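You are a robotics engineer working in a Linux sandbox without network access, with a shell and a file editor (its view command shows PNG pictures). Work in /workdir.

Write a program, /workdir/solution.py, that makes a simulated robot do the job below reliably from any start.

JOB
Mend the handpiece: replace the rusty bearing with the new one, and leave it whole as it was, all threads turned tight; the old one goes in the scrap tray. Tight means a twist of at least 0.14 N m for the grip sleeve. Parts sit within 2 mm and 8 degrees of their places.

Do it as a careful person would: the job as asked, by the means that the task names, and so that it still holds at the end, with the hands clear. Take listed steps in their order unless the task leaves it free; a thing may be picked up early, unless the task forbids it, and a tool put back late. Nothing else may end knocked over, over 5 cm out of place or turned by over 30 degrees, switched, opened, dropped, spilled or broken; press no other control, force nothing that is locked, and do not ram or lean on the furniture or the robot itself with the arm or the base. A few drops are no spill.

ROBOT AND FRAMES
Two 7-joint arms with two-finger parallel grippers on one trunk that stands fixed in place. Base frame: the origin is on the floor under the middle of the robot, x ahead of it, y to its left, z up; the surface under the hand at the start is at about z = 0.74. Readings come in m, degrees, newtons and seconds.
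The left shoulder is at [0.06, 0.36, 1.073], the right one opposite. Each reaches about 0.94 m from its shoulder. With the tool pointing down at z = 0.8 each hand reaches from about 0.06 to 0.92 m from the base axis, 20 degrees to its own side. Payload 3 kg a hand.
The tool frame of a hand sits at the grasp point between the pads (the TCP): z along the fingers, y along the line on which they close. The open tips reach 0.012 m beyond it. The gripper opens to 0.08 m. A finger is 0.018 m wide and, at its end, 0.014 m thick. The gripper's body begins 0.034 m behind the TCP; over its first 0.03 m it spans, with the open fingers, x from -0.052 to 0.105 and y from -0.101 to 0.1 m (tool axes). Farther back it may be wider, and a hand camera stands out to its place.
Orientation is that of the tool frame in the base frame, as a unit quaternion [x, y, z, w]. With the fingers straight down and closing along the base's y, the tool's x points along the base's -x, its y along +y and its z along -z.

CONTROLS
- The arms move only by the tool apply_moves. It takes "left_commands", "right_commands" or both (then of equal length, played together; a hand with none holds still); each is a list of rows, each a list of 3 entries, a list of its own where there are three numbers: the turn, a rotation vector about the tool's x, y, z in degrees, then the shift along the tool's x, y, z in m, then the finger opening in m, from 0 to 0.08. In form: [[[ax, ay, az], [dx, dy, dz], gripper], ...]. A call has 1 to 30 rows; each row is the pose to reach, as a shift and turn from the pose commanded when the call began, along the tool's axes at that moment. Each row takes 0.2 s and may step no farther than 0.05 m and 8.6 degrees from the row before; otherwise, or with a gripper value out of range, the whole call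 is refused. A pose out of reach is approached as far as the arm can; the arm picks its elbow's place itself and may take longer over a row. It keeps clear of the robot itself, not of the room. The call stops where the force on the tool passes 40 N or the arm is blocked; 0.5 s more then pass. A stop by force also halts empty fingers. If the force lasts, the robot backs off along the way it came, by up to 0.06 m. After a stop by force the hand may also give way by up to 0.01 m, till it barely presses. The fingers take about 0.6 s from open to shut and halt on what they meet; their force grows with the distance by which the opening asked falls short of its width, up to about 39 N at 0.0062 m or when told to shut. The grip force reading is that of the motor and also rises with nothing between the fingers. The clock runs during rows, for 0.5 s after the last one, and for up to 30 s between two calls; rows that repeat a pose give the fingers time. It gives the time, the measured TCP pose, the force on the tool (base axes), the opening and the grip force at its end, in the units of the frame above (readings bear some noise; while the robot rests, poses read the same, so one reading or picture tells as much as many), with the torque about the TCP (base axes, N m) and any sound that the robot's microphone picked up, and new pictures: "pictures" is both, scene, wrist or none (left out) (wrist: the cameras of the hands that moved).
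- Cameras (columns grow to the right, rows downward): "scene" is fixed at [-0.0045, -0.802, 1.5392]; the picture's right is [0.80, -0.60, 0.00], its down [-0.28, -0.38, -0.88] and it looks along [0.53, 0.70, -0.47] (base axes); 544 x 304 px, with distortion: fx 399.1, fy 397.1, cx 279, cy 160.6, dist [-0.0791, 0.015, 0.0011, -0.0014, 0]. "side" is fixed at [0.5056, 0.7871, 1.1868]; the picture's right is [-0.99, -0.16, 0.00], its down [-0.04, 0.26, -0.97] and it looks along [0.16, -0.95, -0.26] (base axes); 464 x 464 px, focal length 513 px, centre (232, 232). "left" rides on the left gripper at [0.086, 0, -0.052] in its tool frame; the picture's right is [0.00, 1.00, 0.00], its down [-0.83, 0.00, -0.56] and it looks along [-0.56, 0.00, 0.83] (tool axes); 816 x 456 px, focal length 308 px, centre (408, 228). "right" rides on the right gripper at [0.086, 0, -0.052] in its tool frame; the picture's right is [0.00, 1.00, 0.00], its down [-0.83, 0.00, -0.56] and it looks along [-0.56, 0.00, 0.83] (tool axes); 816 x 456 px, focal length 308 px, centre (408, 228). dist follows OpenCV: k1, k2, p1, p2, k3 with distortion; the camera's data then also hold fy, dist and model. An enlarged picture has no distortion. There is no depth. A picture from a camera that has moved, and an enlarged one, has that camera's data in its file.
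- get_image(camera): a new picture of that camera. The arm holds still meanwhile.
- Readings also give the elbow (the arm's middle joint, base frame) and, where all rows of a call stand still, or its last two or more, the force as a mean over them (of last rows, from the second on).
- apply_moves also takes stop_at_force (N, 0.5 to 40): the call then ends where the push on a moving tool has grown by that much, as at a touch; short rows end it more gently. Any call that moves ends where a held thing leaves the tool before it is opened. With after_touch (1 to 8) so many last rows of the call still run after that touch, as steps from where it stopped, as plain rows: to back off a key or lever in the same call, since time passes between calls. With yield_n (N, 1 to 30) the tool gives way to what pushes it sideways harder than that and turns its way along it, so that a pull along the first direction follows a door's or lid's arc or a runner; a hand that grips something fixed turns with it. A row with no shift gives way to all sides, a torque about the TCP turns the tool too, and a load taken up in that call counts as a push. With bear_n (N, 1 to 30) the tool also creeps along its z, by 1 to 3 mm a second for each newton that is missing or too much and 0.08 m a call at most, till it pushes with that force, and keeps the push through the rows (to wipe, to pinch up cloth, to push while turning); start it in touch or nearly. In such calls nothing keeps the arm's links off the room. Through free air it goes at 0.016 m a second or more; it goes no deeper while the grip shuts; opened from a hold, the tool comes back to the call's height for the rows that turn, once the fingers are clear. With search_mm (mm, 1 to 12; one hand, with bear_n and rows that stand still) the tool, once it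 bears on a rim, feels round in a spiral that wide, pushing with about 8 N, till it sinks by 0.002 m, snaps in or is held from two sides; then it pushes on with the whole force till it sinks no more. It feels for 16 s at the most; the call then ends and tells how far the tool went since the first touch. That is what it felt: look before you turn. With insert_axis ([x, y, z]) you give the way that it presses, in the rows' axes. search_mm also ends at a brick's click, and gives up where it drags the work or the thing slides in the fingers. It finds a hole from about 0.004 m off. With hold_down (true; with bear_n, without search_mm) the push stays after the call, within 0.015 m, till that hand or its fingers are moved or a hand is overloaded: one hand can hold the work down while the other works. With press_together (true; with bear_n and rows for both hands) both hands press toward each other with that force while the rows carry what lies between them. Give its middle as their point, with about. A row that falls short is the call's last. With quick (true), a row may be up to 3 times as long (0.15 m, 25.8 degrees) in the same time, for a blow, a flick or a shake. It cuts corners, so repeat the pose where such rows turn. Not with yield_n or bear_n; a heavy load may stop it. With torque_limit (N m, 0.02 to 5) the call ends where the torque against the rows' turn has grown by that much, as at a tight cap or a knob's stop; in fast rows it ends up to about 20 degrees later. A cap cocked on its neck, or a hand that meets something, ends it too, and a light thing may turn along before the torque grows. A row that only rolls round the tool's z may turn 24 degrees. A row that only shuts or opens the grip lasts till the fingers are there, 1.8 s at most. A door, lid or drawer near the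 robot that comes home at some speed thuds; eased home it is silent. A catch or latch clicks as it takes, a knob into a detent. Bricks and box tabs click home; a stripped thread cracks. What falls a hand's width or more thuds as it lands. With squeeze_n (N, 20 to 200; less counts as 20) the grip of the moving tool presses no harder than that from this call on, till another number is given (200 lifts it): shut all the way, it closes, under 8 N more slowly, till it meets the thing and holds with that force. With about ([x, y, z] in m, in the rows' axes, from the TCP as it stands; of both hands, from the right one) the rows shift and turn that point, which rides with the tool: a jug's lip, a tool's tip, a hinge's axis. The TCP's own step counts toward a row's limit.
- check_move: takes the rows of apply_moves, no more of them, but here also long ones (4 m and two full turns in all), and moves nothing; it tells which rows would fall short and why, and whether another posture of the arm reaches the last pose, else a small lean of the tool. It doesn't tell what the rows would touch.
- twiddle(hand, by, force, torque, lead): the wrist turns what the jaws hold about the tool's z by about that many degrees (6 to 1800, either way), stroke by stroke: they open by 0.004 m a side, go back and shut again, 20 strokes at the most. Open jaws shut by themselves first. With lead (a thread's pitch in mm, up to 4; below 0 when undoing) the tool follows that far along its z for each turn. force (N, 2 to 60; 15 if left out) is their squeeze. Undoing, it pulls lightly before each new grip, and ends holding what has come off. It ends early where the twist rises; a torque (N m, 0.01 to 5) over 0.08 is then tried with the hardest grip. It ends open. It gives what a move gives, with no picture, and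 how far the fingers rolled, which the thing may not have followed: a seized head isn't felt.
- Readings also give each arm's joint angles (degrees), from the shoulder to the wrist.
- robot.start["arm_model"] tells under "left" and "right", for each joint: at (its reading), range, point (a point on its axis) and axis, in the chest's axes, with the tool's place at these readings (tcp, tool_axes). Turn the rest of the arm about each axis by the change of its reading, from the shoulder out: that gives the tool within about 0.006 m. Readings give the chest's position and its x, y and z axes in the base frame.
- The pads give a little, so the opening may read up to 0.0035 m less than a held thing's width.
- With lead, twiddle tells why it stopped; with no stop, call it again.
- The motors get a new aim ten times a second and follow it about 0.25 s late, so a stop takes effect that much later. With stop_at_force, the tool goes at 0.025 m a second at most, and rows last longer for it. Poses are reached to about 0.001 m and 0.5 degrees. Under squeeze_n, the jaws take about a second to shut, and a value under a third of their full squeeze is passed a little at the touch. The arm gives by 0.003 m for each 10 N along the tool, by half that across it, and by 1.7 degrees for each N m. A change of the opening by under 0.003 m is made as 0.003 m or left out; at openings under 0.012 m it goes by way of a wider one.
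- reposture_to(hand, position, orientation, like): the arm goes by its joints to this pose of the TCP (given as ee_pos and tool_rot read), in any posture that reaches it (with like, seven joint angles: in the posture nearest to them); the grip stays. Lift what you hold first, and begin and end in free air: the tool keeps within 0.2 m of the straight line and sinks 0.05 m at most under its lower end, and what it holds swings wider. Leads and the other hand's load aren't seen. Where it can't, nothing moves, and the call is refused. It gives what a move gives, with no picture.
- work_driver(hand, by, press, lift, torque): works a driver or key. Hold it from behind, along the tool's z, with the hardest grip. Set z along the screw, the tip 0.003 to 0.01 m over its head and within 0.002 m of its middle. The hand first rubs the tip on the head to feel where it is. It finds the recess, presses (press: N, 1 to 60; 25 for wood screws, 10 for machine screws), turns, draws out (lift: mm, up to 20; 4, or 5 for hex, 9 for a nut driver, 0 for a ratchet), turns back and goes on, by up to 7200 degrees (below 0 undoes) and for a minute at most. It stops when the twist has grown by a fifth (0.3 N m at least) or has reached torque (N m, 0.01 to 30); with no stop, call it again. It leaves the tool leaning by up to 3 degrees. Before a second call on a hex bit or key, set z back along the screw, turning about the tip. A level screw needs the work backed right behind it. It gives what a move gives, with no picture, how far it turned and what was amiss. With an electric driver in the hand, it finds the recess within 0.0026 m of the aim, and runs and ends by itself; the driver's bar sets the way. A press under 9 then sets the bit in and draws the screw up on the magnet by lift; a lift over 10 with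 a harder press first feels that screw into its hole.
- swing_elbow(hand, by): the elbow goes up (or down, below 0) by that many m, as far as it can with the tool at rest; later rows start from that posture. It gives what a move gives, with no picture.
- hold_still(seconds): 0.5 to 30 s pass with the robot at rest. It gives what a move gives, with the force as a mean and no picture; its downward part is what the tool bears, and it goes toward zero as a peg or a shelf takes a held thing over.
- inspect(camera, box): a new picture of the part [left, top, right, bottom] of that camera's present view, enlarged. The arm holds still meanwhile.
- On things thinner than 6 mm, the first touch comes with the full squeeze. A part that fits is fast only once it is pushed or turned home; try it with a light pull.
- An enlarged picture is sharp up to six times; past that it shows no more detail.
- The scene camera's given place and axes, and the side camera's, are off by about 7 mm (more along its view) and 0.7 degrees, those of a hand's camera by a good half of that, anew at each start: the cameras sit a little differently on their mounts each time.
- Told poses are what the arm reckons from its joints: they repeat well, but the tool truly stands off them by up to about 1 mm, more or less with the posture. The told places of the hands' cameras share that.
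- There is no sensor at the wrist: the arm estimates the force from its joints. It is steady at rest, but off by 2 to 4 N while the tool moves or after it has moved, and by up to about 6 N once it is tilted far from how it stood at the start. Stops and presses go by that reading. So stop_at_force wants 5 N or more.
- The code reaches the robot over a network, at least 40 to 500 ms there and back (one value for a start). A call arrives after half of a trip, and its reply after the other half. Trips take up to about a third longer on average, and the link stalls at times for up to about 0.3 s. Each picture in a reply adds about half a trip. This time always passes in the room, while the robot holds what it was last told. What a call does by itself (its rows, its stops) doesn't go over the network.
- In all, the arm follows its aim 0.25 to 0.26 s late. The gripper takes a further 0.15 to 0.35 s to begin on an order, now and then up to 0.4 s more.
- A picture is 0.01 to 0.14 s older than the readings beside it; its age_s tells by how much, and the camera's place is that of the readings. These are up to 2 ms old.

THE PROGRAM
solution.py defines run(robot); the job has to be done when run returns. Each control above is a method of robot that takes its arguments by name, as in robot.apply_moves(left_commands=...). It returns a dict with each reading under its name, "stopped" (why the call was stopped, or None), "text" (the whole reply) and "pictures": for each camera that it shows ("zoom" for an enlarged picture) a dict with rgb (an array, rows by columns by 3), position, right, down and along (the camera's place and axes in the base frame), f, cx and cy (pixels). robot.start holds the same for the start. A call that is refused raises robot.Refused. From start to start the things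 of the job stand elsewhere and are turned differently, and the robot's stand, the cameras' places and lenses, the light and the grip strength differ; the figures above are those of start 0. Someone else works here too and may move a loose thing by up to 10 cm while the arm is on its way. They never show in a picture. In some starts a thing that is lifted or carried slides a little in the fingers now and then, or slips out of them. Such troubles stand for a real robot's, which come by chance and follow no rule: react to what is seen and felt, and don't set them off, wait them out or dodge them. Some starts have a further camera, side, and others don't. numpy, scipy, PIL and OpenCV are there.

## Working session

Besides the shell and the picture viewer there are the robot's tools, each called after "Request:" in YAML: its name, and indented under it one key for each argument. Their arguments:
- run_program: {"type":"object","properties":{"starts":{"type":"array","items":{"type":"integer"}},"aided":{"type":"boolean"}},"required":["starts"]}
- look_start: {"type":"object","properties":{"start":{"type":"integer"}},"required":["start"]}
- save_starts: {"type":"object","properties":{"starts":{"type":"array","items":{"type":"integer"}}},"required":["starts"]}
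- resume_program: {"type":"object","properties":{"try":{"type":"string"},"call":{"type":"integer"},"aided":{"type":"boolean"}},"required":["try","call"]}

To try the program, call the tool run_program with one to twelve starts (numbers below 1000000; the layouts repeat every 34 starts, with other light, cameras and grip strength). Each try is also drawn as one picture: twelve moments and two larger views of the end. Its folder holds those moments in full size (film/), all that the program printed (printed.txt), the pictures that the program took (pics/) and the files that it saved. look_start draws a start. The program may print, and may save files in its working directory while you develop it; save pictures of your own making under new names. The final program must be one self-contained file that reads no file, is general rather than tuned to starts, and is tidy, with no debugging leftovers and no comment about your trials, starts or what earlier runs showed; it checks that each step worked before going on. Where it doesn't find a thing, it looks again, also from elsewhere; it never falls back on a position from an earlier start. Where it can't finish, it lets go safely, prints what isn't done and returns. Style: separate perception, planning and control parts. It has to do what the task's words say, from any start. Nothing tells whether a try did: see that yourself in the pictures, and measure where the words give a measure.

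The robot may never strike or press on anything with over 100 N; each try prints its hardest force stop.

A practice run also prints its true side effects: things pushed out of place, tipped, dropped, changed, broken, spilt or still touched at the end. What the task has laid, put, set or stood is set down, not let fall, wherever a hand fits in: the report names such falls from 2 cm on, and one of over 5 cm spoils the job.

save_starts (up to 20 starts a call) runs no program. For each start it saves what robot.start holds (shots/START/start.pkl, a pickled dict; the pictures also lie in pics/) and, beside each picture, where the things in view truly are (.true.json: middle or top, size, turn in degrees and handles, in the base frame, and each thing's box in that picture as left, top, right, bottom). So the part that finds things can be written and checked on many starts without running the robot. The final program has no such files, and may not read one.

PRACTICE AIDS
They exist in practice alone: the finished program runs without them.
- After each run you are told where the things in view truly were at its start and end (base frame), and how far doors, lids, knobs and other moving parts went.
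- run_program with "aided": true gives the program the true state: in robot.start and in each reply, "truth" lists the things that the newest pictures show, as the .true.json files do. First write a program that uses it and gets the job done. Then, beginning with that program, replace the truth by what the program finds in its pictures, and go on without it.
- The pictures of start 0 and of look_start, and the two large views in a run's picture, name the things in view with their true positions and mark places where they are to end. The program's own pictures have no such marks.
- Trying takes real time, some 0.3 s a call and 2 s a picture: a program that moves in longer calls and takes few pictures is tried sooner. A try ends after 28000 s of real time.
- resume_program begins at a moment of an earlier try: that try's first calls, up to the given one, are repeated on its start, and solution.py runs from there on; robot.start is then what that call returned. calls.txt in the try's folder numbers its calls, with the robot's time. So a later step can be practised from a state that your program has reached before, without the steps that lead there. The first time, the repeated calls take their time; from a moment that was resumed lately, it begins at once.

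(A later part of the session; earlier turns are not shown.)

```bash
cd /workdir/runs; echo == 38; grep -m1 -B14 -A22 "TROUBLE" 035_start38/log.txt | cut -c1-230;  echo == 39; grep -B10 -A3 "cannot get over" 035_start39/log.txt | cut -c1-230; echo == 60; grep -m1 -B12 -A3 "TROUBLE" 035_start60/log.txt | cut -c1-230; echo == 42; grep -m1 -B6 "TROUBLE" 035_start42/log.txt | cut -c1-230
```

```text
== 38
 534.1 c274 > fit new bearing
 534.1 c274  > pick_up new bearing
 541.4 c277     choose_grasp new bearing az -44 tilt 28 p [ 0.8017 -0.0572  0.7558]
 553.0 c281      strays o044 ['[ 0.93 -0.03] 34x6']
 553.0 c282     choose_grasp new bearing az -44 tilt 28 p [ 0.8017 -0.0572  0.7558]
 554.9 c284      fit o045 rusty bearing sup 0.88 seen 1.00 at [ 0.8027 -0.0566  0.74  ] lean 0.0 err [-0.3 -0.6  0.5] tilt 0
 559.7 c287     grip new bearing left p [ 0.8026 -0.0567  0.7557] lag -0.1 w 0.0148 q7 -199 tilt 28
 560.9 c289       fit o046 rusty bearing sup 0.88 seen 0.74 at [ 0.8023 -0.0566  0.7641] lean 0.1 err [-0.7 -0.6 -0.4] tilt 0
 560.9 c289     check_hold  foot [-7.6  0.1 14.3] tilt 27.9 w 0.0148
 560.9 c289  > set_down 
 560.9 c290      check: left hand would fall short: row 2, 3 (row 2: the arm is stretched; short by 0.011 m and 7.0 degrees; another posture of the arm re
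 560.9 c290     choose_landing  az 242 tilt 28 p [0.75   0.203  0.7562]
 564.3 c291     ! ['left hand out of reach, approached as far as the arm can: row 10 (row 10: the arm is stretched; short by 0.012 m and 7.0 degrees)']
 565.2 c292     ! ['left hand out of reach, approached as far as the arm can: row 2 (row 2: the arm is stretched; short by 0.009 m and 6.0 degrees)']
 565.2 c292   TROUBLE in set_down : the left hand cannot get over [0.75  0.203 0.821]
 565.2 c292 > recover new bearing
 566.2 c294      fit o047 rusty bearing sup 0.88 seen 0.74 at [ 0.7891 -0.015   0.9315] lean 21.1 err [-1.   0.1 -0.2] tilt 21
 566.2 c294    check_hold  foot [-7.6  0.1 14.4] tilt 27.8 w 0.0148
 566.2 c294 > fit new bearing
 566.2 c294  > set_down 
 566.2 c295      check: left hand would fall short: row 2, 3 (row 2: the arm is stretched; short by 0.009 m and 6.0 degrees; another posture of the arm re
 566.2 c295     choose_landing  az 272 tilt 28 p [0.7501 0.203  0.7562]
 567.9 c296     ! ['left hand out of reach, approached as far as the arm can: row 2 (row 2: the arm is stretched; short by 0.009 m and 6.0 degrees)']
 569.1 c297     ! ['left hand out of reach, approached as far as the arm can: row 2 (row 2: the arm is stretched; short by 0.008 m and 6.0 degrees)']
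 569.1 c297   TROUBLE in set_down : the left hand cannot get over [0.75  0.203 0.821]
 569.1 c297 > recover new bearing
 569.9 c299      fit o048 rusty bearing sup 0.89 seen 0.74 at [ 0.7872 -0.0128  0.9318] lean 21.7 err [-0.9 -0.7  0. ] tilt 22
 569.9 c299    check_hold  foot [-7.4  0.1 14.2] tilt 27.8 w 0.0148
 569.9 c299 > fit new bearing
 569.9 c299  > set_down 
 569.9 c300      check: left hand would fall short: row 2, 3 (row 2: the arm is stretched; short by 0.008 m and 6.0 degrees; another posture of the arm re
 569.9 c300     choose_landing  az 212 tilt 28 p [0.7351 0.203  0.7561]
 571.8 c301     ! ['left hand out of reach, approached as far as the arm can: row 2 (row 2: the arm is stretched; short by 0.008 m and 6.0 degrees)']
 572.8 c302     ! ['left hand out of reach, approached as far as the arm can: row 2 (row 2: the arm is stretched; short by 0.007 m and 5.0 degrees)']
 572.8 c302   TROUBLE in set_down : the left hand cannot get over [0.735 0.203 0.821]
 572.8 c302 > recover new bearing
 573.5 c304      fit o049 rusty bearing sup 0.89 seen 0.74 at [ 0.7851 -0.0099  0.932 ] lean 22.7 err [-0.9 -0.9 -0.8] tilt 23
== 39
1079.2 c529      check: left hand would fall short: row 2, 3 (row 2: the arm is stretched; short by 0.002 m and 16.0 degrees; another posture of the arm r
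1079.2 c530      check: left hand would fall short: row 2, 3 (row 2: the arm is stretched; short by 0.002 m and 20.0 degrees; another posture of the arm r
1079.2 c531      check: left hand would fall short: row 2, 3 (row 2: the arm is stretched; short by 0.003 m and 17.0 degrees; another posture of the arm r
1079.2 c532      check: left hand would fall short: row 2, 3 (row 2: the arm is stretched; short by 0.001 m and 22.0 degrees; another posture of the arm r
1079.2 c533      check: left hand would fall short: row 2, 3 (row 2: the arm is stretched; short by 0.001 m and 23.0 degrees; another posture of the arm r
1079.2 c534      check: left hand would fall short: row 2, 3 (row 2: the arm is stretched; short by 0.002 m and 24.0 degrees; another posture of the arm r
1079.2 c535      check: left hand would fall short: row 2, 3 (row 2: the arm is stretched; short by 0.0 m and 3.0 degrees; another posture of the arm reac
1079.2 c535     stance_aside bur az 112 tilt -22 p [0.8699 0.3168 0.8174]
1083.4 c536     ! ['left hand out of reach, approached as far as the arm can: row 8 (row 8: the arm is stretched; short by 0.002 m and 6.0 degrees)']
1084.7 c537     ! ['left hand out of reach, approached as far as the arm can: row 3 (row 3: the arm is stretched; short by 0.002 m and 6.0 degrees)']
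1084.7 c537   TROUBLE in pick_up : the left hand cannot get over [0.87  0.317 0.826]
1084.7 c537 > recover bur
1084.7 c537  > release 
1085.6 c538  > find bur
== 60
 477.5 c234     choose_landing  az 127 tilt -15 p [ 0.7881 -0.0284  0.7605]
 482.8 c237       fit o040 rusty bearing sup 0.21 seen 0.78 at [ 0.7903 -0.0327  0.8048] lean 14.7 err [-1.2 -1.   0.2] tilt 15
 482.8 c238       fit o041 rusty bearing sup 0.95 seen 0.77 at [ 0.7909 -0.0324  0.8042] lean 14.6 err [-0.6 -0.7 -0.4] tilt 15
 482.8 c238     check_hold  foot [-0.  -0.  17.1] tilt -0.2 w 0.0148
 489.2 c243     feel_down  False to 0.7611 p [ 0.7873 -0.0282  0.7625] lag 1.8 w 0.0148
 493.2 c247      fit o042 rusty bearing sup 0.90 seen 1.00 at [ 0.7888 -0.0298  0.744 ] lean 0.0 err [-0.2 -0.8  0.5] tilt 0
 493.2 c247 > fit new bearing
 493.2 c247  > pick_up new bearing
 493.2 c248      check: left hand would fall short: row 2, 3 (row 2: the arm is stretched; short by 0.013 m and 20.0 degrees; another posture of the arm r
 493.2 c248     choose_grasp new bearing az -35 tilt 15 p [0.8297 0.0742 0.7549]
 496.3 c249     ! ['left hand out of reach, approached as far as the arm can: row 11 (row 11: the arm is stretched; short by 0.004 m and 6.0 degrees)']
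 497.3 c250     ! ['left hand out of reach, approached as far as the arm can: row 2 (row 2: the arm is stretched; short by 0.004 m and 6.0 degrees)']
 497.3 c250   TROUBLE in pick_up : the left hand cannot get over [0.83  0.074 0.814]
 497.3 c250 > recover new bearing
 497.3 c250  > release 
 498.1 c251  > find new bearing
== 42
 544.2 c236 > fit new bearing
 544.2 c236  > pick_up new bearing
 544.2 c237      check: left hand would fall short: row 6, 7 (row 6: the arm is stretched; short by 0.014 m and 18.0 degrees; another posture of the arm r
 544.2 c238      check: left hand would fall short: row 6, 7 (row 6: the arm is stretched; short by 0.014 m and 18.0 degrees; another posture of the arm r
 544.2 c239      check: left hand would fall short: row 5, 6 (row 5: the arm is stretched; short by 0.014 m and 16.0 degrees; another posture of the arm r
 544.2 c239     choose_grasp new bearing None
 544.2 c239   TROUBLE in pick_up : the new bearing cannot be got at
```

```bash
cd /workdir/runs; grep -A22 -m1 "TROUBLE" 035_start37/log.txt | cut -c1-170; grep -A14 -m1 "TROUBLE" 035_start36/log.txt | cut -c1-170 | tail -8;  grep -A22 -m1 "c334.*TROUBLE" 035_start55/log.txt | cut -c1-170 | tail -16; grep -B5 -m1 "cannot be got" 035_start45/log.txt | cut -c1-170
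```

```text
 702.5 c366  TROUBLE in fit : the left hand was stopped: stopped in row 4 (left hand): the held thing left the tool; the commanded pose is now the measured one
 702.5 c366 > recover front bearing
 702.5 c366  > release 
 706.8 c369  > find front bearing
 706.8 c369   > search front bearing
 709.5 c372       strays o060 ['[0.666 0.182] 18x16']
 711.9 c375        fit o061 front bearing sup 0.52 seen 1.00 at [0.6663 0.1828 0.7475] lean 89.9 err [0.8 3.4 4.5] tilt 180
 711.9 c375        fit o062 front bearing sup 0.82 seen 1.00 at [0.6646 0.1831 0.74  ] lean 0.0 err [0.6 1.1 0. ] tilt 180
 711.9 c375        stands_out 0.86
 716.5 c378        fit o063 front bearing sup 0.81 seen 1.00 at [0.6636 0.1825 0.74  ] lean 0.0 err [-0.4  0.5  0. ] tilt 180
 716.5 c378      identify front bearing True at [0.6657 0.1822 0.74  ]
 716.5 c378 > fit front bearing
 716.5 c378  > pick_up front bearing
 716.5 c379     choose_grasp front bearing az 199 tilt 0 p [0.6636 0.1825 0.753 ]
 724.3 c384      fit o064 front bearing sup 0.81 seen 1.00 at [0.6638 0.1834 0.74  ] lean 0.0 err [-0.2  1.4  0. ] tilt 180
 727.8 c386     grip front bearing left p [0.664  0.1833 0.7527] lag -0.2 w 0.0138 q7 37 tilt 0
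 729.0 c388       fit o065 front bearing sup 0.80 seen 0.76 at [0.663  0.1835 0.7652] lean 0.1 err [-0.   0.6  0.2] tilt 180
 729.0 c388     check_hold  foot [-0.   0.1 12.4] tilt 0.1 w 0.0138
 731.9 c390      fit o066 front bearing sup 0.79 seen 0.76 at [0.7399 0.1717 0.9344] lean 0.3 err [-0.1  1.7  0.5] tilt 180
 731.9 c390    check_hold  foot [-0.   0.1 12.4] tilt 0.1 w 0.0138
 731.9 c390  > enter front bearing
 752.5 c395     wring  p [0.7406 0.1708 0.8874] lag 2.0 w 0.0138
 752.5 c395    enter front bearing True
 129.0 c103        fit o023 nose cone sup 0.40 seen 1.00 at [0.5872 0.1404 0.74  ] lean 0.0 err [ 6.2 -2.6  4.5] tilt 112
 129.0 c103      identify nose cone False at [0.5831 0.1403 0.74  ]
 129.0 c103    > look_around 
 148.2 c115       strays o024 ['[0.583 0.141] 28x21']
 155.1 c118        fit o025 nose cone sup 0.51 seen 1.00 at [0.5755 0.1354 0.7512] lean 88.5 err [3.9 2.2 2.5] tilt 112
 155.1 c118        fit o026 nose cone sup 0.45 seen 1.00 at [0.5803 0.1436 0.74  ] lean 0.0 err [-0.7  0.6  4.5] tilt 112
 155.1 c118      identify nose cone False at [0.5831 0.1411 0.74  ]
 159.3 c121        fit o027 nose cone sup 0.39 seen 1.00 at [0.7212 0.1086 0.7567] lean 90.7 err [126.7 -33.4   7.5] tilt 112
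 683.0 c341        fit o061 spacer sup 0.86 seen 1.00 at [0.8301 0.002  0.74  ] lean 0.0 err [ 1.1  2.  -0. ] tilt 0
 683.0 c341        stands_out 1.00
 687.8 c344        fit o062 spacer sup 0.86 seen 1.00 at [ 0.8317 -0.0014  0.74  ] lean 0.0 err [ 2.7 -1.4 -0. ] tilt 0
 687.8 c344      identify spacer True at [0.8319 0.0005 0.74  ]
 687.8 c344 > fit spacer
 687.8 c344  > pick_up spacer
 694.2 c347     choose_grasp spacer az 400 tilt 34 p [ 0.8317 -0.0014  0.7565]
 711.3 c354      fit o063 spacer sup 0.76 seen 1.00 at [0.8295 0.0003 0.74  ] lean 0.0 err [0.5 0.3 0. ] tilt 0
 714.9 c356     grip spacer right p [0.8294 0.0002 0.7564] lag -0.1 w 0.0112 q7 -196 tilt 34
 716.1 c358       fit o064 spacer sup 0.90 seen 0.61 at [ 0.8305 -0.      0.7665] lean 0.1 err [ 1.5 -0.   1.5] tilt 0
 716.1 c358     check_hold  foot [-8.3  0.1 12.3] tilt 34.0 w 0.0112
 716.1 c358  > set_down 
 716.1 c359      check: right hand would fall short: row 2, 3 (row 2: the arm is stretched; short by 0.015 m and 9.0 degrees; another posture of the arm r
 716.1 c359     choose_landing  az 337 tilt 34 p [0.659  0.1731 0.755 ]
 719.4 c360     ! ['right hand out of reach, approached as far as the arm can: row 10 (row 10: the arm is stretched; short by 0.004 m and 3.0 degrees)']
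 720.4 c361     ! ['right hand out of reach, approached as far as the arm can: row 2 (row 2: the arm is stretched; short by 0.006 m and 4.0 degrees)']
 972.8 c503        fit o074 bur sup 0.59 seen 1.00 at [0.7834 0.0675 0.7429] lean 89.8 err [  5.4 -12.1  -5. ] tilt 83
 972.8 c503      identify bur True at [0.7924 0.1004 0.74  ]
 972.8 c503 > fit bur
 972.8 c503  > pick_up bur
 972.8 c503     choose_grasp bur None
 972.8 c503   TROUBLE in pick_up : the bur cannot be got at
```

```bash
cd /workdir; wc -l dev/src/*.py dev/debug.py; ls dev; nproc; free -g
```

```text
   121 dev/src/00_head.py
   148 dev/src/10_shapes.py
    75 dev/src/15_parts.py
   197 dev/src/20_fit.py
   133 dev/src/25_table.py
   130 dev/src/28_locate.py
   359 dev/src/40_plan.py
   231 dev/src/50_control.py
   637 dev/src/60_job.py
   144 dev/debug.py
  2175 total
base.py
build.sh
cal1.py
cal2.py
cal3.py
cal4.py
cal5.py
cal6.py
cal7.py
debug.py
lib.py
mk.sh
mounts.json
snap.py
src
src_v1
sub.py
t.py
t1.py
t2.py
t3.py
t4.py
t5.py
t6.py
t7.py
t_tear.py
undef.py
x1.py
x2.py
2
               total        used        free      shared  buff/cache   available
Mem:               3           0           3           0           0           3
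Swap:              0           0           0
```

```bash
cd /workdir; cat dev/src/00_head.py dev/src/10_shapes.py dev/src/15_parts.py
```

```text
"""Replace the rusty bearing of a handpiece and leave the handpiece whole.

The file has five parts: geometry and the shapes of the things, perception, planning, control,
and the job itself.  Lengths are in metres and angles in degrees unless a name says otherwise.
"""
import re
from contextlib import suppress
from copy import copy
from dataclasses import dataclass, field, replace
from functools import cached_property
from itertools import islice, product

import cv2
import numpy as np
from scipy import ndimage
from scipy.spatial.distance import cdist
from scipy.spatial.transform import Rotation

# ======================================================================================
# Geometry
# ======================================================================================

MM = 0.001
UP = np.array([0.0, 0.0, 1.0])
TABLE_Z = 0.74


def unit(v):
    v = np.asarray(v, float)
    return v / np.maximum(np.linalg.norm(v, axis=-1, keepdims=True), 1e-12)


def norm(v):
    return float(np.linalg.norm(v))


def turned(vector):
    """Rotation matrix of a rotation vector."""
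    return Rotation.from_rotvec(vector, degrees=True).as_matrix()


def turn_of(matrix):
    """Rotation vector of a rotation matrix."""
    return Rotation.from_matrix(matrix).as_rotvec(degrees=True)


def angle_between(a, b):
    return float(np.degrees(np.arccos(np.clip(unit(a) @ unit(b), -1, 1))))


def aligning(a, b):
    """The smallest rotation that takes the direction a to the direction b."""
    pivot = np.cross(a, b)
    if norm(pivot) < 1e-9:
        pivot = np.cross(a, [0.3, 0.5, 0.8])
    return turned(unit(pivot) * angle_between(a, b))


def at_height(point, z):
    return np.array([point[0], point[1], z], float)


def heading(vector):
    return float(np.degrees(np.arctan2(vector[1], vector[0])))


def towards(angle):
    return np.array([np.cos(np.radians(angle)), np.sin(np.radians(angle)), 0.0])


def wrapped(angle):
    return (angle + 180.0) % 360.0 - 180.0


def lattice(*axes):
    """All combinations of the given coordinates, one point a row."""
    return np.stack(np.meshgrid(*axes, indexing='ij'), -1).reshape(-1, len(axes)).astype(float)


def span(reach, step):
    """Values from -reach to reach, zero among them."""
    count = int(round(reach / step))
    return np.arange(-count, count + 1) * step


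@dataclass(frozen=True)
class Pose:
    p: np.ndarray
    R: np.ndarray = field(default_factory=lambda: np.eye(3))

    @property
    def axis(self):
        return self.R[:, 2]

    @property
    def is_upright(self):
        return self.axis[2] > 0.7

    def place(self, points):
        return np.asarray(points, float) @ self.R.T + self.p

    def local(self, points):
        return (np.asarray(points, float) - self.p) @ self.R

    def inverse(self):
        return Pose(-self.p @ self.R, self.R.T)

    def __matmul__(self, other):
        return Pose(self.place(other.p), self.R @ other.R)

    def shifted(self, vector):
        return Pose(self.p + vector, self.R)

    def raised(self, height):
        return self.shifted(height * UP)

    def at_height(self, z):
        return Pose(at_height(self.p, z), self.R)

    def swung(self, rotation, pivot):
        return Pose(pivot + rotation @ (self.p - pivot), rotation @ self.R)


# ======================================================================================
# Shapes
# ======================================================================================

class Shape:
    """Something whose edges can be looked for in a picture."""
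    spins = [0]         # turns about its z axis that look different
    spin_sd = 0.0
    size_sd = 0.015
    black = False


class TurnedShape(Shape):
    """A body of revolution about its z axis, with its foot at the origin.

    All lists hold (radius, height) in mm: `outside` runs up the outside, `bore` down the
    inside, and `rings` are further circles that show as edges.
    """
    CELL = 0.1 * MM

    def __init__(self, outside, bore, rings, black=False):
        self.black = black
        self.outside = np.array(outside, float) * MM
        self.rings = np.array(rings, float).reshape(-1, 2) * MM
        self.radius, self.length = self.outside.max(0)
        self.middle = UP * self.length / 2
        self.spacing = float(np.clip(self.radius / 9, 0.45 * MM, 1.2 * MM))
        section = np.vstack([self.outside, np.array(bore, float) * MM])
        section[section[:, 0] == 0, 0] = -MM
        solid = np.zeros((int(self.length / self.CELL) + 6, int(self.radius / self.CELL) + 6), np.uint8)
        cv2.fillPoly(solid, [np.rint(section / self.CELL).astype(np.int32) + (0, 2)], 1)
        self.solid = cv2.erode(solid, np.ones((5, 5), np.uint8)) > 0

    def contains(self, points):
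        column = (np.hypot(points[..., 0], points[..., 1]) / self.CELL + 0.5).astype(int)
        row = (points[..., 2] / self.CELL + 2.5).astype(int)
        return self.solid[row.clip(0, self.solid.shape[0] - 1), column.clip(0, self.solid.shape[1] - 1)]

    def lowest(self, pose):
        """The height of its lowest point in a pose."""
        radii, heights = self.outside.T
        return pose.p[2] + (heights * pose.axis[2] - radii * norm(pose.axis[:2])).min()

    def lying(self, place, angle):
        """Its pose when it lies on its side over a point of a surface, with its top toward a heading."""
        return Pose(place + self.radius * UP - towards(angle) * self.length / 2, aligning(UP, towards(angle)))

    def arc(self, radius, height, start, end):
        count = int(round(abs(end - start) * radius / self.spacing))
        angles = start + (np.arange(count) + 0.5) / max(count, 1) * (end - start)
        cos, sin = np.cos(angles), np.sin(angles)
        return np.column_stack([radius * cos, radius * sin, height + 0 * cos]), np.column_stack([-sin, cos, 0 * cos])

    def silhouette(self, eye):
        """Lines along the flanks where they turn away from the eye, joined by arcs."""
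        bearing, distance = np.arctan2(eye[1], eye[0]), max(np.hypot(eye[0], eye[1]), 1e-6)
        corners = np.vstack([[0, self.outside[0, 1]], self.outside, [0, self.length]])
        pieces, previous = [], None
        for (r0, h0), (r1, h1) in zip(corners, corners[1:]):
            cosine = (r0 + (r1 - r0) / max(h1 - h0, 1e-9) * (eye[2] - h0)) / distance
            half = np.arccos(np.clip(cosine, -1, 1))
            for sign in (-1, 1):
                if previous is not None:
                    pieces.append(self.arc(r0, h0, bearing + sign * previous, bearing + sign * half))
                if abs(cosine) < 0.99:
                    outward = towards(np.degrees(bearing + sign * half))
                    pieces.append(straight(r0 * outward + h0 * UP, r1 * outward + h1 * UP, 1.3 * self.spacing))
            previous = half
        return pieces

    def outline(self, eye):
        """Points and tangents of the edges that can be seen from a place."""
        pieces = self.silhouette(eye) + [self.arc(radius, height, 0, 2 * np.pi) for radius, height in self.rings
                                         if abs(unit(eye - height * UP)[2]) > 0.25]
        points, tangents = (np.vstack(column) for column in zip(*pieces))
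        depths = np.arange(0.6 * MM, min(self.length + 2 * self.radius, 0.04), 0.7 * MM)
        hidden = self.contains(points[:, None] + depths[:, None] * unit(eye - points)[:, None]).any(1)
        return points[~hidden], tangents[~hidden]


class CoilShape(Shape):
    """A spring about its z axis, with its foot at the origin and some of each end wound flat.  Sizes in mm."""
    spins, spin_sd, black = range(0, 360, 30), 20.0, True

    def __init__(self, radius, length, wire, turns, flat):
        self.radius, self.length, self.wire = radius * MM, length * MM, wire * MM / 2
        self.middle = UP * self.length / 2
        wound = np.linspace(0, turns, 200)
        heights = np.interp(wound, [flat, turns - flat], [1.4 * self.wire, self.length - 1.4 * self.wire])
        self.line = np.array([(self.radius - self.wire) * towards(360 * turn) for turn in wound]) + np.outer(heights, UP)

    def outline(self, eye):
        """Points and tangents of the edges that stand against the background."""
        tangents = unit(np.gradient(self.line, axis=0))
        aside = self.wire * unit(np.cross(tangents, eye - self.line))
        points = np.vstack([self.line + aside, self.line - aside])
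        offsets = self.line - points[:, None]
        along = np.einsum('ijk,ik->ij', offsets, unit(eye - points))
        hidden = ((abs(along) > 2 * self.wire) & ((offsets ** 2).sum(2) - along ** 2 < 1.4 * self.wire ** 2)).any(1)
        return points[~hidden], np.vstack([tangents, tangents])[~hidden]


class WireShape(Shape):
    """A shape given by pieces of edge that are always in sight."""
    size_sd = 0.0

    def __init__(self, pieces):
        self.points, self.tangents = (np.vstack(column) for column in zip(*pieces))
        self.middle = self.points.mean(0)

    def outline(self, eye):
        return self.points, self.tangents


def straight(start, end, spacing):
    """Points and tangents along a straight edge."""
    count = int(round(norm(end - start) / spacing))
    shares = (np.arange(count)[:, None] + 0.5) / max(count, 1)
    return start + shares * (end - start), np.tile(unit(end - start), (count, 1))


# Edges of one fingertip in the tool frame (mm), with y counted from the face of its pad.
FINGER_EDGES = np.array([
    [(9.09, 9.52, -5.0), (9.09, 9.48, 9.0)], [(9.09, 14.46, -5.0), (9.09, 14.24, 9.0)],
    [(-6.5, 8.0, -6.18), (9.0, 8.03, -6.18)], [(-6.76, 0.8, -6.5), (-7.16, 8.0, -6.5)],
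    [(8.75, 1.0, -5.36), (8.75, 8.3, -5.39)], [(8.75, 1.0, 9.67), (8.75, 14.0, 9.95)]]) * MM
FINGER_BLOCKS = [lattice((-9.3, 9.3), (-0.4, 15), (-6.5, 10)) * MM,
                 np.vstack([lattice((-10, 10), (8, 17), [-6]), lattice((-10, 10), (19, 28), [-30])]) * MM]
CAMERA_MOUNT = Pose(np.array([86.6, 0, -52.4]) * MM,
                    Rotation.from_matrix([[0, -0.8263, -0.5633], [1, 0, 0], [0, -0.5633, 0.8263]]).as_matrix())


def on_both_fingers(points, opening):
    return [(points + (0, opening / 2, 0)) * (1, side, 1) for side in (1, -1)]


def finger_shape(opening):
    return WireShape([straight(*edge, 0.7 * MM) for edges in on_both_fingers(FINGER_EDGES, opening) for edge in edges])


# Length, width and height of the larger things.
PLATE_SIZE = (0.110, 0.085, 0.005)
CLAMP_SIZE = (0.056, 0.056, 0.046)
BLOCK_SIZE = (0.060, 0.034, 0.020)
TRAY_SIZE = (0.100, 0.080, 0.022)
CARD_SIZE = (0.420, 0.193, 0.265)


def bearing_shape(radius, height, seal_outer, seal_inner):
    edge = radius - 0.27
    return TurnedShape([(edge, 0), (radius, 0.27), (radius, height - 0.27), (edge, height)],
                       [(3.2, height), (3.2, 0)], [(ring, height) for ring in (edge, seal_outer, seal_inner, 3.2)])


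def bur_shape(shank_from):
    """The bur, leaving out the end of the shank that is sunk in something."""
    head = [(2.1, 33.9), (3, 35.3), (3, 43.3), (2.48, 45.5), (1.64, 47.5), (0.86, 48.8)]
    return TurnedShape([(1.17, shank_from), (1.17, 33.8)] + head, [(0, 48.8), (0, shank_from)], [(1.17, 30.4)])


@dataclass(frozen=True, eq=False)
class Part:
    name: str
    shape: TurnedShape
    seat: float                 # height of its foot in the whole handpiece
    mouth: float                # height of its foot when it first meets the handpiece on the way on
    grip: float                 # height of the TCP over its foot when it is taken standing
    waist: float                # distance from its foot to where it is taken lying
    reversible: bool = False    # both of its ends are alike
    sure: float = 0.42          # the support from which a fit of its shape is believed

    @property
    def width(self):
        return 2 * self.shape.radius

    @property
    def opening(self):
        return self.width + 0.011


SPINDLE_TOP = 0.882
BARE_HANDPIECE = ((0.0135, 0.826), (0.003, SPINDLE_TOP))      # radius and top of its body and of its spindle
CONE_TOP = 0.890
HANDPIECE_TOP = 0.917
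LOWEST_TCP_OVER_SPINDLE = 0.8485
HOLE_DEPTH = 0.015
TRAY_FLOOR = 0.744
CARD_LEAN = 30.0

BUR = Part('bur', bur_shape(0), seat=0.868, mouth=CONE_TOP, grip=0.0425, waist=0.0393)
CONE = Part('nose cone',
            TurnedShape([(11.5, 0), (11.5, 10.9), (4.6, 26.4), (3.8, 27)], [(1.9, 27), (1.9, 22), (4, 20), (9, 6), (9, 0)],
                        [(1.9, 27), (9, 0), (11.5, 0)]),
            seat=0.863, mouth=0.869, grip=0.014, waist=0.0065, sure=0.6)
SLEEVE = Part('grip sleeve',
              TurnedShape([(13.5, 0), (13.5, 23.2), (11.46, 48), (8.96, 48), (8.96, 54)],
                          [(7.85, 54), (7.85, 40), (11, 10), (11, 0)],
                          [(11.46, 48), (8.96, 48), (8.96, 54), (7.85, 54), (11, 0), (13.5, 0)]),
              seat=0.815, mouth=0.833, grip=0.0355, waist=0.02)
FRONT_BEARING = Part('front bearing', bearing_shape(7.5, 6.05, 6.13, 4.77),
                     seat=0.855, mouth=SPINDLE_TOP, grip=0.013, waist=0.003, reversible=True)
SPRING = Part('spring',
              TurnedShape([(5.2, 0.2), (5.75, 0.45), (5.95, 1), (5.95, 9), (5.75, 9.55), (5.2, 9.8)],
                          [(0, 9.8), (0, 0.2)], [], black=True),
              seat=0.845, mouth=SPINDLE_TOP, grip=0.0135, waist=0.005, reversible=True)
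SPACER = Part('spacer',
              TurnedShape([(5.7, 0), (6, 0.3), (6, 11.7), (5.7, 12)], [(3.27, 12), (3.27, 0)],
                          [(3.27, 12), (5.7, 12), (6, 11.7)]),
              seat=0.833, mouth=SPINDLE_TOP, grip=0.0165, waist=0.006, reversible=True)
RUSTY_BEARING = Part('rusty bearing', bearing_shape(8.5, 7, 7.1, 4.72),
                     seat=0.826, mouth=SPINDLE_TOP, grip=0.0135, waist=0.0035, reversible=True)
NEW_BEARING = replace(RUSTY_BEARING, name='new bearing')
BEARINGS = (FRONT_BEARING, RUSTY_BEARING, NEW_BEARING)
STACK = (RUSTY_BEARING, SPACER, SPRING, FRONT_BEARING, SLEEVE, CONE, BUR)       # in the order in which they go on

HELD_SPRING = CoilShape(5.95, 10, 1.47, 4, 0.6)      # light only shows between its coils when it is held up
SUNK_BUR = bur_shape(23)
SEAL_POINTS = np.array([0.0059 * towards(angle) for angle in range(0, 360, 20)])
HOLE_PLACES = lattice([-0.018, 0, 0.018], [0], [BLOCK_SIZE[2]])
HOLES = WireShape([(place + points, tangents) for place in HOLE_PLACES
                   for points, tangents in [SUNK_BUR.arc(1.75 * MM, 0, 0, 2 * np.pi)]])
```

```bash
cd /workdir; cat dev/src/40_plan.py
```

```text
# ======================================================================================
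# Planning
# ======================================================================================

LOOKING_Z = 0.965
AMPLE_CLEARANCE = 0.015
LEAST_CLEARANCE = 0.002
TILTS = (0, 8, -8, 15, -15, 22, -22, 28, 34)
TILT_RANGE = (-25, 45)      # beyond this the camera or the back of the hand meets the table
RIGHTING_LEAN = 24          # a part let go with no more lean than this comes to stand


@dataclass(frozen=True)
class Stance:
    """A pose of the tool: the heading of its camera side, and the tilt of the fingers toward that side."""
    p: np.ndarray
    azimuth: float
    tilt: float = 0.0

    @cached_property
    def pose(self):
        return Pose(self.p, turned(UP * self.azimuth) @ np.diag([1.0, -1, -1]) @ turned([0, self.tilt, 0]))

    def at_height(self, z):
        return replace(self, p=at_height(self.p, z))

    def raised(self, height):
        return self.at_height(self.p[2] + height)

    def bringing(self, tool_point, place):
        """The same orientation, with a point that rides on the tool brought to a place."""
        return replace(self, p=place - self.pose.R @ tool_point)

    def swung(self, angle, axis):
        return Stance(axis + turned(UP * angle) @ (self.p - axis), self.azimuth + angle, self.tilt)

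    def toward(self, other, share):
        return Stance(self.p + share * (other.p - self.p), self.azimuth + share * (other.azimuth - self.azimuth),
                      self.tilt + share * (other.tilt - self.tilt))

    def turn_to(self, other):
        return float(np.hypot(other.azimuth - self.azimuth, other.tilt - self.tilt))


def steps_through(stances, shift, turn=7.5):
    """Evenly paced stances that lead from the first one through the others, no step longer than a shift or a turn."""
    steps = []
    for start, end in zip(stances, stances[1:]):
        count = int(np.ceil(max(norm(end.p - start.p) / shift, start.turn_to(end) / turn, 1)))
        steps += [start.toward(end, step / count) for step in range(1, count + 1)]
    return steps


def hand_boxes(opening):
    """Lower and upper corners, in the tool frame, of the fingertips, fingers, palm, its back, and the camera."""
    tips, fingers = opening / 2 + 0.0145, opening / 2 + 0.028
    return np.array([[(-0.009, -tips, -0.006), (0.009, tips, 0.012)],
                     [(-0.010, -fingers, -0.034), (0.010, fingers, -0.006)],
                     [(-0.022, -0.104, -0.125), (0.033, 0.104, -0.034)],
                     [(-0.054, -0.025, -0.085), (-0.022, 0.025, -0.044)],
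                     [(0.033, -0.028, -0.105), (0.114, 0.028, -0.048)]])


def body_bottom(stance):
    """The height of the lowest point of the hand, leaving out the fingers."""
    return min(stance.pose.place(lattice(*box.T))[:, 2].min() for box in hand_boxes(0)[2:])


def tip_edge(tilt):
    """The lowest edge of the fingertips, in the tool frame."""
    return np.array([-0.009 * np.clip(tilt / 5, -1, 1), 0, 0.012])


def above_surface(stance, z):
    """The stance, raised as far as its fingertips need to stay over a height."""
    return stance.raised(max(0.0, z - stance.pose.place(tip_edge(stance.tilt))[2]))


def underside(stance, hold):
    """The height of the lowest point of the hand, or of a part that has slid in it as far as it can."""
    return min(body_bottom(stance), stance.p[2] - 0.015 - (hold.part.shape.length if hold else 0))


def passing(stance, hold):
    """The stance, raised till the hand and what it holds can pass over the handpiece."""
    return stance.raised(max(0.0, HANDPIECE_TOP + 0.015 - underside(stance, None), CONE_TOP + 0.006 - underside(stance, hold)))


def hovering(stance, hold):
    """The stance, raised till the hand and what it holds are over any part that stands on the table."""
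    return stance.raised(max(0.0, TABLE_Z + SLEEVE.shape.length + 0.005 - underside(stance, hold)))


def is_close(start, goal):
    return norm((goal.p - start.p)[:2]) < 0.008 and start.turn_to(goal) < 8


def route(start, goal, hold):
    """Waypoints up from one stance and across to above another.  Long turns are made with the hand upright."""
    if is_close(start, goal):
        return [stance.at_height(max(start.p[2], goal.p[2])) for stance in (start, goal)]
    lowest = max(passing(stance.at_height(TABLE_Z), hold).p[2] for stance in (start, goal))
    first, last = start.at_height(max(lowest, start.p[2])), goal.at_height(max(lowest, goal.p[2]))
    if abs(last.azimuth - first.azimuth) < 30 or max(abs(first.tilt), abs(last.tilt)) < 20:
        return [first, last]
    return [first, Stance(first.toward(last, abs(first.tilt) / 150).p, first.azimuth),
            Stance(last.toward(first, abs(last.tilt) / 150).p, last.azimuth), last]


class Limb:
    """What an arm can reach, and where its links then are."""
    UPPER_ARM, FOREARM, STRETCH, GIRTH = 0.327, 0.393, 0.708, 0.06

    def __init__(self, side, start):
        model = start['arm_model'][side]
        self.shoulder = np.array(start['chest position']) + np.array(model['point'][1]) @ np.array(start['chest axes'])
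        self.sign = 1 if side == 'left' else -1
        self.roll_range = model['range'][6]
        self.missed = []        # stances that the arm has failed to get to

    def azimuth_at(self, point, roll):
        """The hand's azimuth over a point, for an angle of the arm's last joint."""
        return heading(point - self.shoulder) + 180 + self.sign * roll

    def roll_for(self, point, azimuth):
        middle = np.mean(self.roll_range)
        return middle + self.sign * wrapped(azimuth - self.azimuth_at(point, middle))

    def azimuth_range(self, point, spare=0.0):
        low, high = self.roll_range
        return sorted(self.azimuth_at(point, roll) for roll in (low + 14 + spare, high - 14 - spare))

    def azimuths(self, point, liked, spare=0.0):
        """Azimuths that the hand can take over a point, the nearest to a liked one first."""
        low, high = self.azimuth_range(point, spare)
        return sorted(np.arange(low, high + 1, 10), key=lambda azimuth: abs(azimuth - liked))

    def nearest_over(self, place, farthest, z):
        outward = at_height(place - self.shoulder, 0)
        return at_height(self.shoulder + unit(outward) * np.clip(norm(outward), 0.35, farthest), z)

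    def wrist(self, pose):
        flange = pose.p - 0.207 * pose.axis
        outward = flange - self.shoulder
        return flange - 0.088 * unit(outward - pose.axis * (outward @ pose.axis))

    def reaches(self, stance):
        if any(norm((stance.p - other.p)[:2]) < 0.015 and stance.turn_to(other) < 15 for other in self.missed):
            return False
        return norm(self.wrist(stance.pose) - self.shoulder) < self.STRETCH

    def links(self, pose):
        """Middles of spheres that cover the wrist and the forearm, with the elbow up."""
        wrist = self.wrist(pose)
        inward, distance = unit(self.shoulder - wrist), norm(self.shoulder - wrist)
        along = (self.FOREARM ** 2 - self.UPPER_ARM ** 2 + distance ** 2) / (2 * distance)
        rise = np.sqrt(max(self.FOREARM ** 2 - along ** 2, 0))
        forearm = along * inward + rise * unit(UP - inward * inward[2])
        spine, aside = wrist + np.outer(np.linspace(0, 1, 9), forearm), 0.06 * unit(np.cross(forearm, pose.axis))
        return np.vstack([pose.p - np.outer([0.15, 0.19, 0.23], pose.axis), spine - aside, spine, spine + aside])

    def clearance(self, stance, opening, obstacles):
        """The least distance from the hand and forearm to a cloud of points; below zero if the stance is not to be had."""
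        if not self.reaches(stance) or body_bottom(stance) < TABLE_Z + 0.004:
            return -1.0
        boxes = hand_boxes(opening)
        beyond = abs(stance.pose.local(obstacles)[:, None] - boxes.mean(1)) - (boxes[:, 1] - boxes[:, 0]) / 2
        to_hand = (np.linalg.norm(np.maximum(beyond, 0), axis=2) + np.minimum(beyond.max(2), 0)).min()
        return min(to_hand, cdist(obstacles, self.links(stance.pose)).min() - self.GIRTH)


def box_points(pose, size, hollow=False):
    length, width, height = size
    points = lattice(np.linspace(-length / 2, length / 2, 13), np.linspace(-width / 2, width / 2, 11),
                     np.linspace(height, 0, int(height / 0.02) + 2))
    on_rim = (abs(points[:, :2]) > np.array([length, width]) / 2 - MM).any(1)
    return pose.place(points[on_rim] if hollow else points)


def column_points(pose, radius, length):
    ring = np.array([radius * towards(angle) for angle in range(0, 360, 45)])
    return pose.place((ring[:, None] + np.outer(np.linspace(0, length, int(length / 0.012) + 2), UP)).reshape(-1, 3))


def part_points(part, pose):
    return column_points(pose, part.shape.radius, part.shape.length)


def stray_points(patch):
    return box_points(patch.pose, (patch.length, patch.width, np.clip(patch.length, 0.02, 0.055)), hollow=True)


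@dataclass
class Bench:
    """What is known of the things on the table."""
    plate: Pose
    card: Pose
    tray: Pose
    block: Pose
    floor_plan: TopView
    mounted: dict                                   # the height of each part that is on the handpiece
    loose: dict = field(default_factory=dict)       # the pose of each part that rests off the handpiece

    def bodies(self, without=None, handpiece=True):
        """A cloud of points for each known thing."""
        clouds = [box_points(self.plate, PLATE_SIZE), box_points(self.plate, CLAMP_SIZE, hollow=True),
                  box_points(self.tray, TRAY_SIZE, hollow=True), box_points(self.block, BLOCK_SIZE)]
        if handpiece:
            clouds += [column_points(self.plate, radius, top - TABLE_Z) for radius, top in BARE_HANDPIECE]
            clouds += [part_points(part, Pose(at_height(self.plate.p, z))) for part, z in self.mounted.items()]
        if self.card is not None:
            across = span(CARD_SIZE[0] / 2 + 0.006, 0.018)
            sheet = lattice([0], across, np.linspace(0, CARD_SIZE[2], 20))
            sheet += np.outer(sheet[:, 2], [np.tan(np.radians(CARD_LEAN)), 0, 0])
            clouds.append(self.card.place(np.vstack([sheet, lattice([CARD_SIZE[1]], across, [0])])))
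        return clouds + [part_points(part, pose) for part, pose in self.loose.items() if part is not without]

    def obstacles(self, without=None, handpiece=True, strays=(), floor=TABLE_Z):
        """All points that stand higher than the surface on which the hand is to work."""
        points = np.vstack(self.bodies(without, handpiece) + [stray_points(patch) for patch in strays])
        return points[points[:, 2] > floor + 0.0015]

    def surfaces(self):
        """Pose, size and height of what a part may come to rest on, besides the table."""
        return [(self.plate, PLATE_SIZE, TABLE_Z + PLATE_SIZE[2]), (self.tray, TRAY_SIZE, TRAY_FLOOR),
                (self.block, BLOCK_SIZE, TABLE_Z + BLOCK_SIZE[2])]

    def surface_under(self, place):
        for pose, size, z in self.surfaces():
            if (abs(pose.local(place))[:2] < np.array(size[:2]) / 2).all():
                return at_height(place, z)
        return at_height(place, TABLE_Z)

    def bur_in_block(self):
        return Pose(self.block.place(HOLE_PLACES[1]) - HOLE_DEPTH * UP)

    def in_tray(self, part):
        return part in self.loose and self.surface_under(self.loose[part].place(part.shape.middle))[2] == TRAY_FLOOR

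    def nooks(self, near):
        """Places on the fixture's plate, in the tray and on the block, the nearest first."""
        places = [at_height(place, z) for pose, (length, width, _), z in self.surfaces()
                  for place in pose.place(lattice(np.linspace(-0.4, 0.4, 4) * length, span(0.4, 0.4) * width, [0]))]
        return sorted((place for place in places if norm((place - self.plate.p)[:2]) > 0.025),
                      key=lambda place: norm(place - near))

    def free_spots(self, part, strays):
        """Bare places for a part that leave room to work at the other things, the nearest to the fixture first."""
        plan = self.floor_plan
        bare = cv2.erode(plan.table.astype(np.uint8), plan.disc(0.035))[::5, ::5] > 0
        spots = plan.points[::5, ::5][bare]
        room = 0.045 + 1.5 * part.shape.length
        keep_off = [(self.plate.p, 0.09), (self.tray.p, room + 0.05), (self.block.p, room + 0.02)]
        keep_off += [(pose.place(other.shape.middle), 0.05 if pose.is_upright and other is not NEW_BEARING else room)
                     for other, pose in self.loose.items() if other is not part]
        keep_off += [(patch.pose.p, 0.045 + patch.length / 2) for patch in strays]
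        for place, distance in keep_off:
            spots = spots[np.linalg.norm((spots - place)[:, :2], axis=1) > distance]
        return spots[np.linalg.norm(spots - self.plate.p, axis=1).argsort()]


def rank_stances(limb, candidates, opening, obstacles, least=LEAST_CLEARANCE, sweep=lambda stance: [stance]):
    """The candidates with ample room in their order, then the tighter ones by their room.

    `sweep` gives the stances that the hand will pass through when it works from a candidate.
    """
    tight = []
    for stance in candidates:
        room = min(limb.clearance(passed, opening, obstacles) for passed in sweep(stance))
        if room >= AMPLE_CLEARANCE:
            yield stance
        elif room >= least:
            tight.append((round(-room / (2 * MM)), len(tight), stance))
    yield from (stance for *_, stance in sorted(tight))


def stances_over(limb, place, tilts, liked_roll=0.0, spare_roll=0.0):
    """Stances with the TCP at a place: by the order of the tilts, then by nearness to a roll of the wrist."""
    azimuths = limb.azimuths(place, limb.azimuth_at(place, liked_roll), spare_roll)
    return [Stance(place, azimuth, tilt) for tilt in tilts for azimuth in azimuths]


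def grasping(part, pose, azimuth, tilt):
    """The stance of a given orientation in which the fingers take a resting part."""
    surface = part.shape.lowest(pose)
    if pose.is_upright:
        return above_surface(Stance(pose.place(part.grip * UP), azimuth, tilt), surface + 0.001)
    waist = pose.place(part.waist * UP)
    return Stance(waist, azimuth, tilt).bringing(tip_edge(tilt), at_height(waist, max(waist[2] - 0.007, surface + 0.0003)))


def is_deep(part, height):
    """Whether the end of the spindle keeps upright fingers from getting down to a bearing at a height."""
    return part in BEARINGS and height + part.grip < LOWEST_TCP_OVER_SPINDLE - 0.0015


def lean_left(hold):
    """How far a held part still leans when the hand, down at the table, has stood it up as far as it can."""
    return abs(hold.tilt - np.clip(hold.tilt, *TILT_RANGE))


def grasps(limb, part, pose, liked_roll=0.0, only_good=False):
    """Stances for taking a resting part, the best first.  From a good one it can be fitted or stood up at once."""
    if pose.is_upright:
        return [grasping(part, pose, stance.azimuth, stance.tilt)
                for stance in stances_over(limb, pose.p, [0] if only_good else TILTS, liked_roll)]
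    low, high = limb.azimuth_range(pose.p)
    stances = [grasping(part, pose, azimuth, tilt) for tilt in (45, 41, -25, -21, 30, 15, 0, -12)
               for azimuth in heading(pose.axis) + span(720, 180) if low < azimuth < high]
    holds = [Hold.of(part, stance.pose, pose) for stance in stances]
    good = [hold.is_sound if part is BUR else lean_left(hold) <= RIGHTING_LEAN + 1 for hold in holds]
    order = sorted(range(len(stances)), key=lambda index: (not good[index], lean_left(holds[index])))
    return [stances[index] for index in order if good[index] or not only_good]


def placing(hold, spot, azimuth, tilt):
    """The stance in which the held part touches a surface at a spot, and the pose in which it will rest there."""
    shape, stance = hold.part.shape, Stance(spot, azimuth, tilt)
    stands = abs(tilt - hold.tilt) < 35 and hold.part is not BUR
    stance = stance.bringing(hold.foot if stands else hold.pose.place(shape.middle), spot)
    held = stance.pose @ hold.pose
    stance = above_surface(stance.raised(spot[2] - shape.lowest(held)), spot[2])
    return stance, Pose(spot) if stands else shape.lying(spot, heading(held.axis))


def placing_tilt(hold):
    """The hand's tilt for setting a part down: upright if it will come to stand, else as flat as can be."""
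    if hold.part is BUR or lean_left(hold) > RIGHTING_LEAN + 4:
        return float(np.clip(hold.tilt + (90 if hold.tilt < 10 else -90), *TILT_RANGE))
    spot = at_height(UP, TABLE_Z)
    return next(tilt for tilt in np.linspace(min(hold.tilt, TILT_RANGE[1]), 0, 40)
                if body_bottom(placing(hold, spot, 0, tilt)[0]) > TABLE_Z + 0.006)


def table_landings(bench, limb, taker, hold, liked_roll, strays):
    """Stances for setting a held part down with ample room, each with its spot, from which a taker can take it well."""
    part, tilt, obstacles = hold.part, placing_tilt(hold), bench.obstacles(strays=strays)
    for spot in bench.free_spots(part, strays):
        for azimuth in limb.azimuths(spot, limb.azimuth_at(spot, liked_roll)):
            stance, resting = placing(hold, spot, azimuth, tilt)
            if limb.clearance(stance, part.opening, obstacles) >= AMPLE_CLEARANCE:
                takes = grasps(taker, part, resting, only_good=True)
                if any(rank_stances(taker, takes, part.opening, obstacles, AMPLE_CLEARANCE)):
                    yield stance, spot
                if resting.is_upright:
                    break


def tray_landings(bench, limb, hold, liked_roll):
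    """Stances for laying a held part in the tray, each with its spot."""
    obstacles = bench.obstacles(floor=TRAY_FLOOR)
    spots = [at_height(spot, TRAY_FLOOR)
             for spot in bench.tray.place(sorted(lattice(span(0.02, 0.01), span(0.01, 0.01), [0]), key=norm))]
    candidates = (placing(hold, spot, stance.azimuth, tilt)[0]
                  for tilt in TILTS for spot in spots for stance in stances_over(limb, spot, [tilt], liked_roll))
    for stance in rank_stances(limb, candidates, hold.part.opening, obstacles):
        yield stance, at_height(stance.pose.place(hold.foot), TRAY_FLOOR)
```

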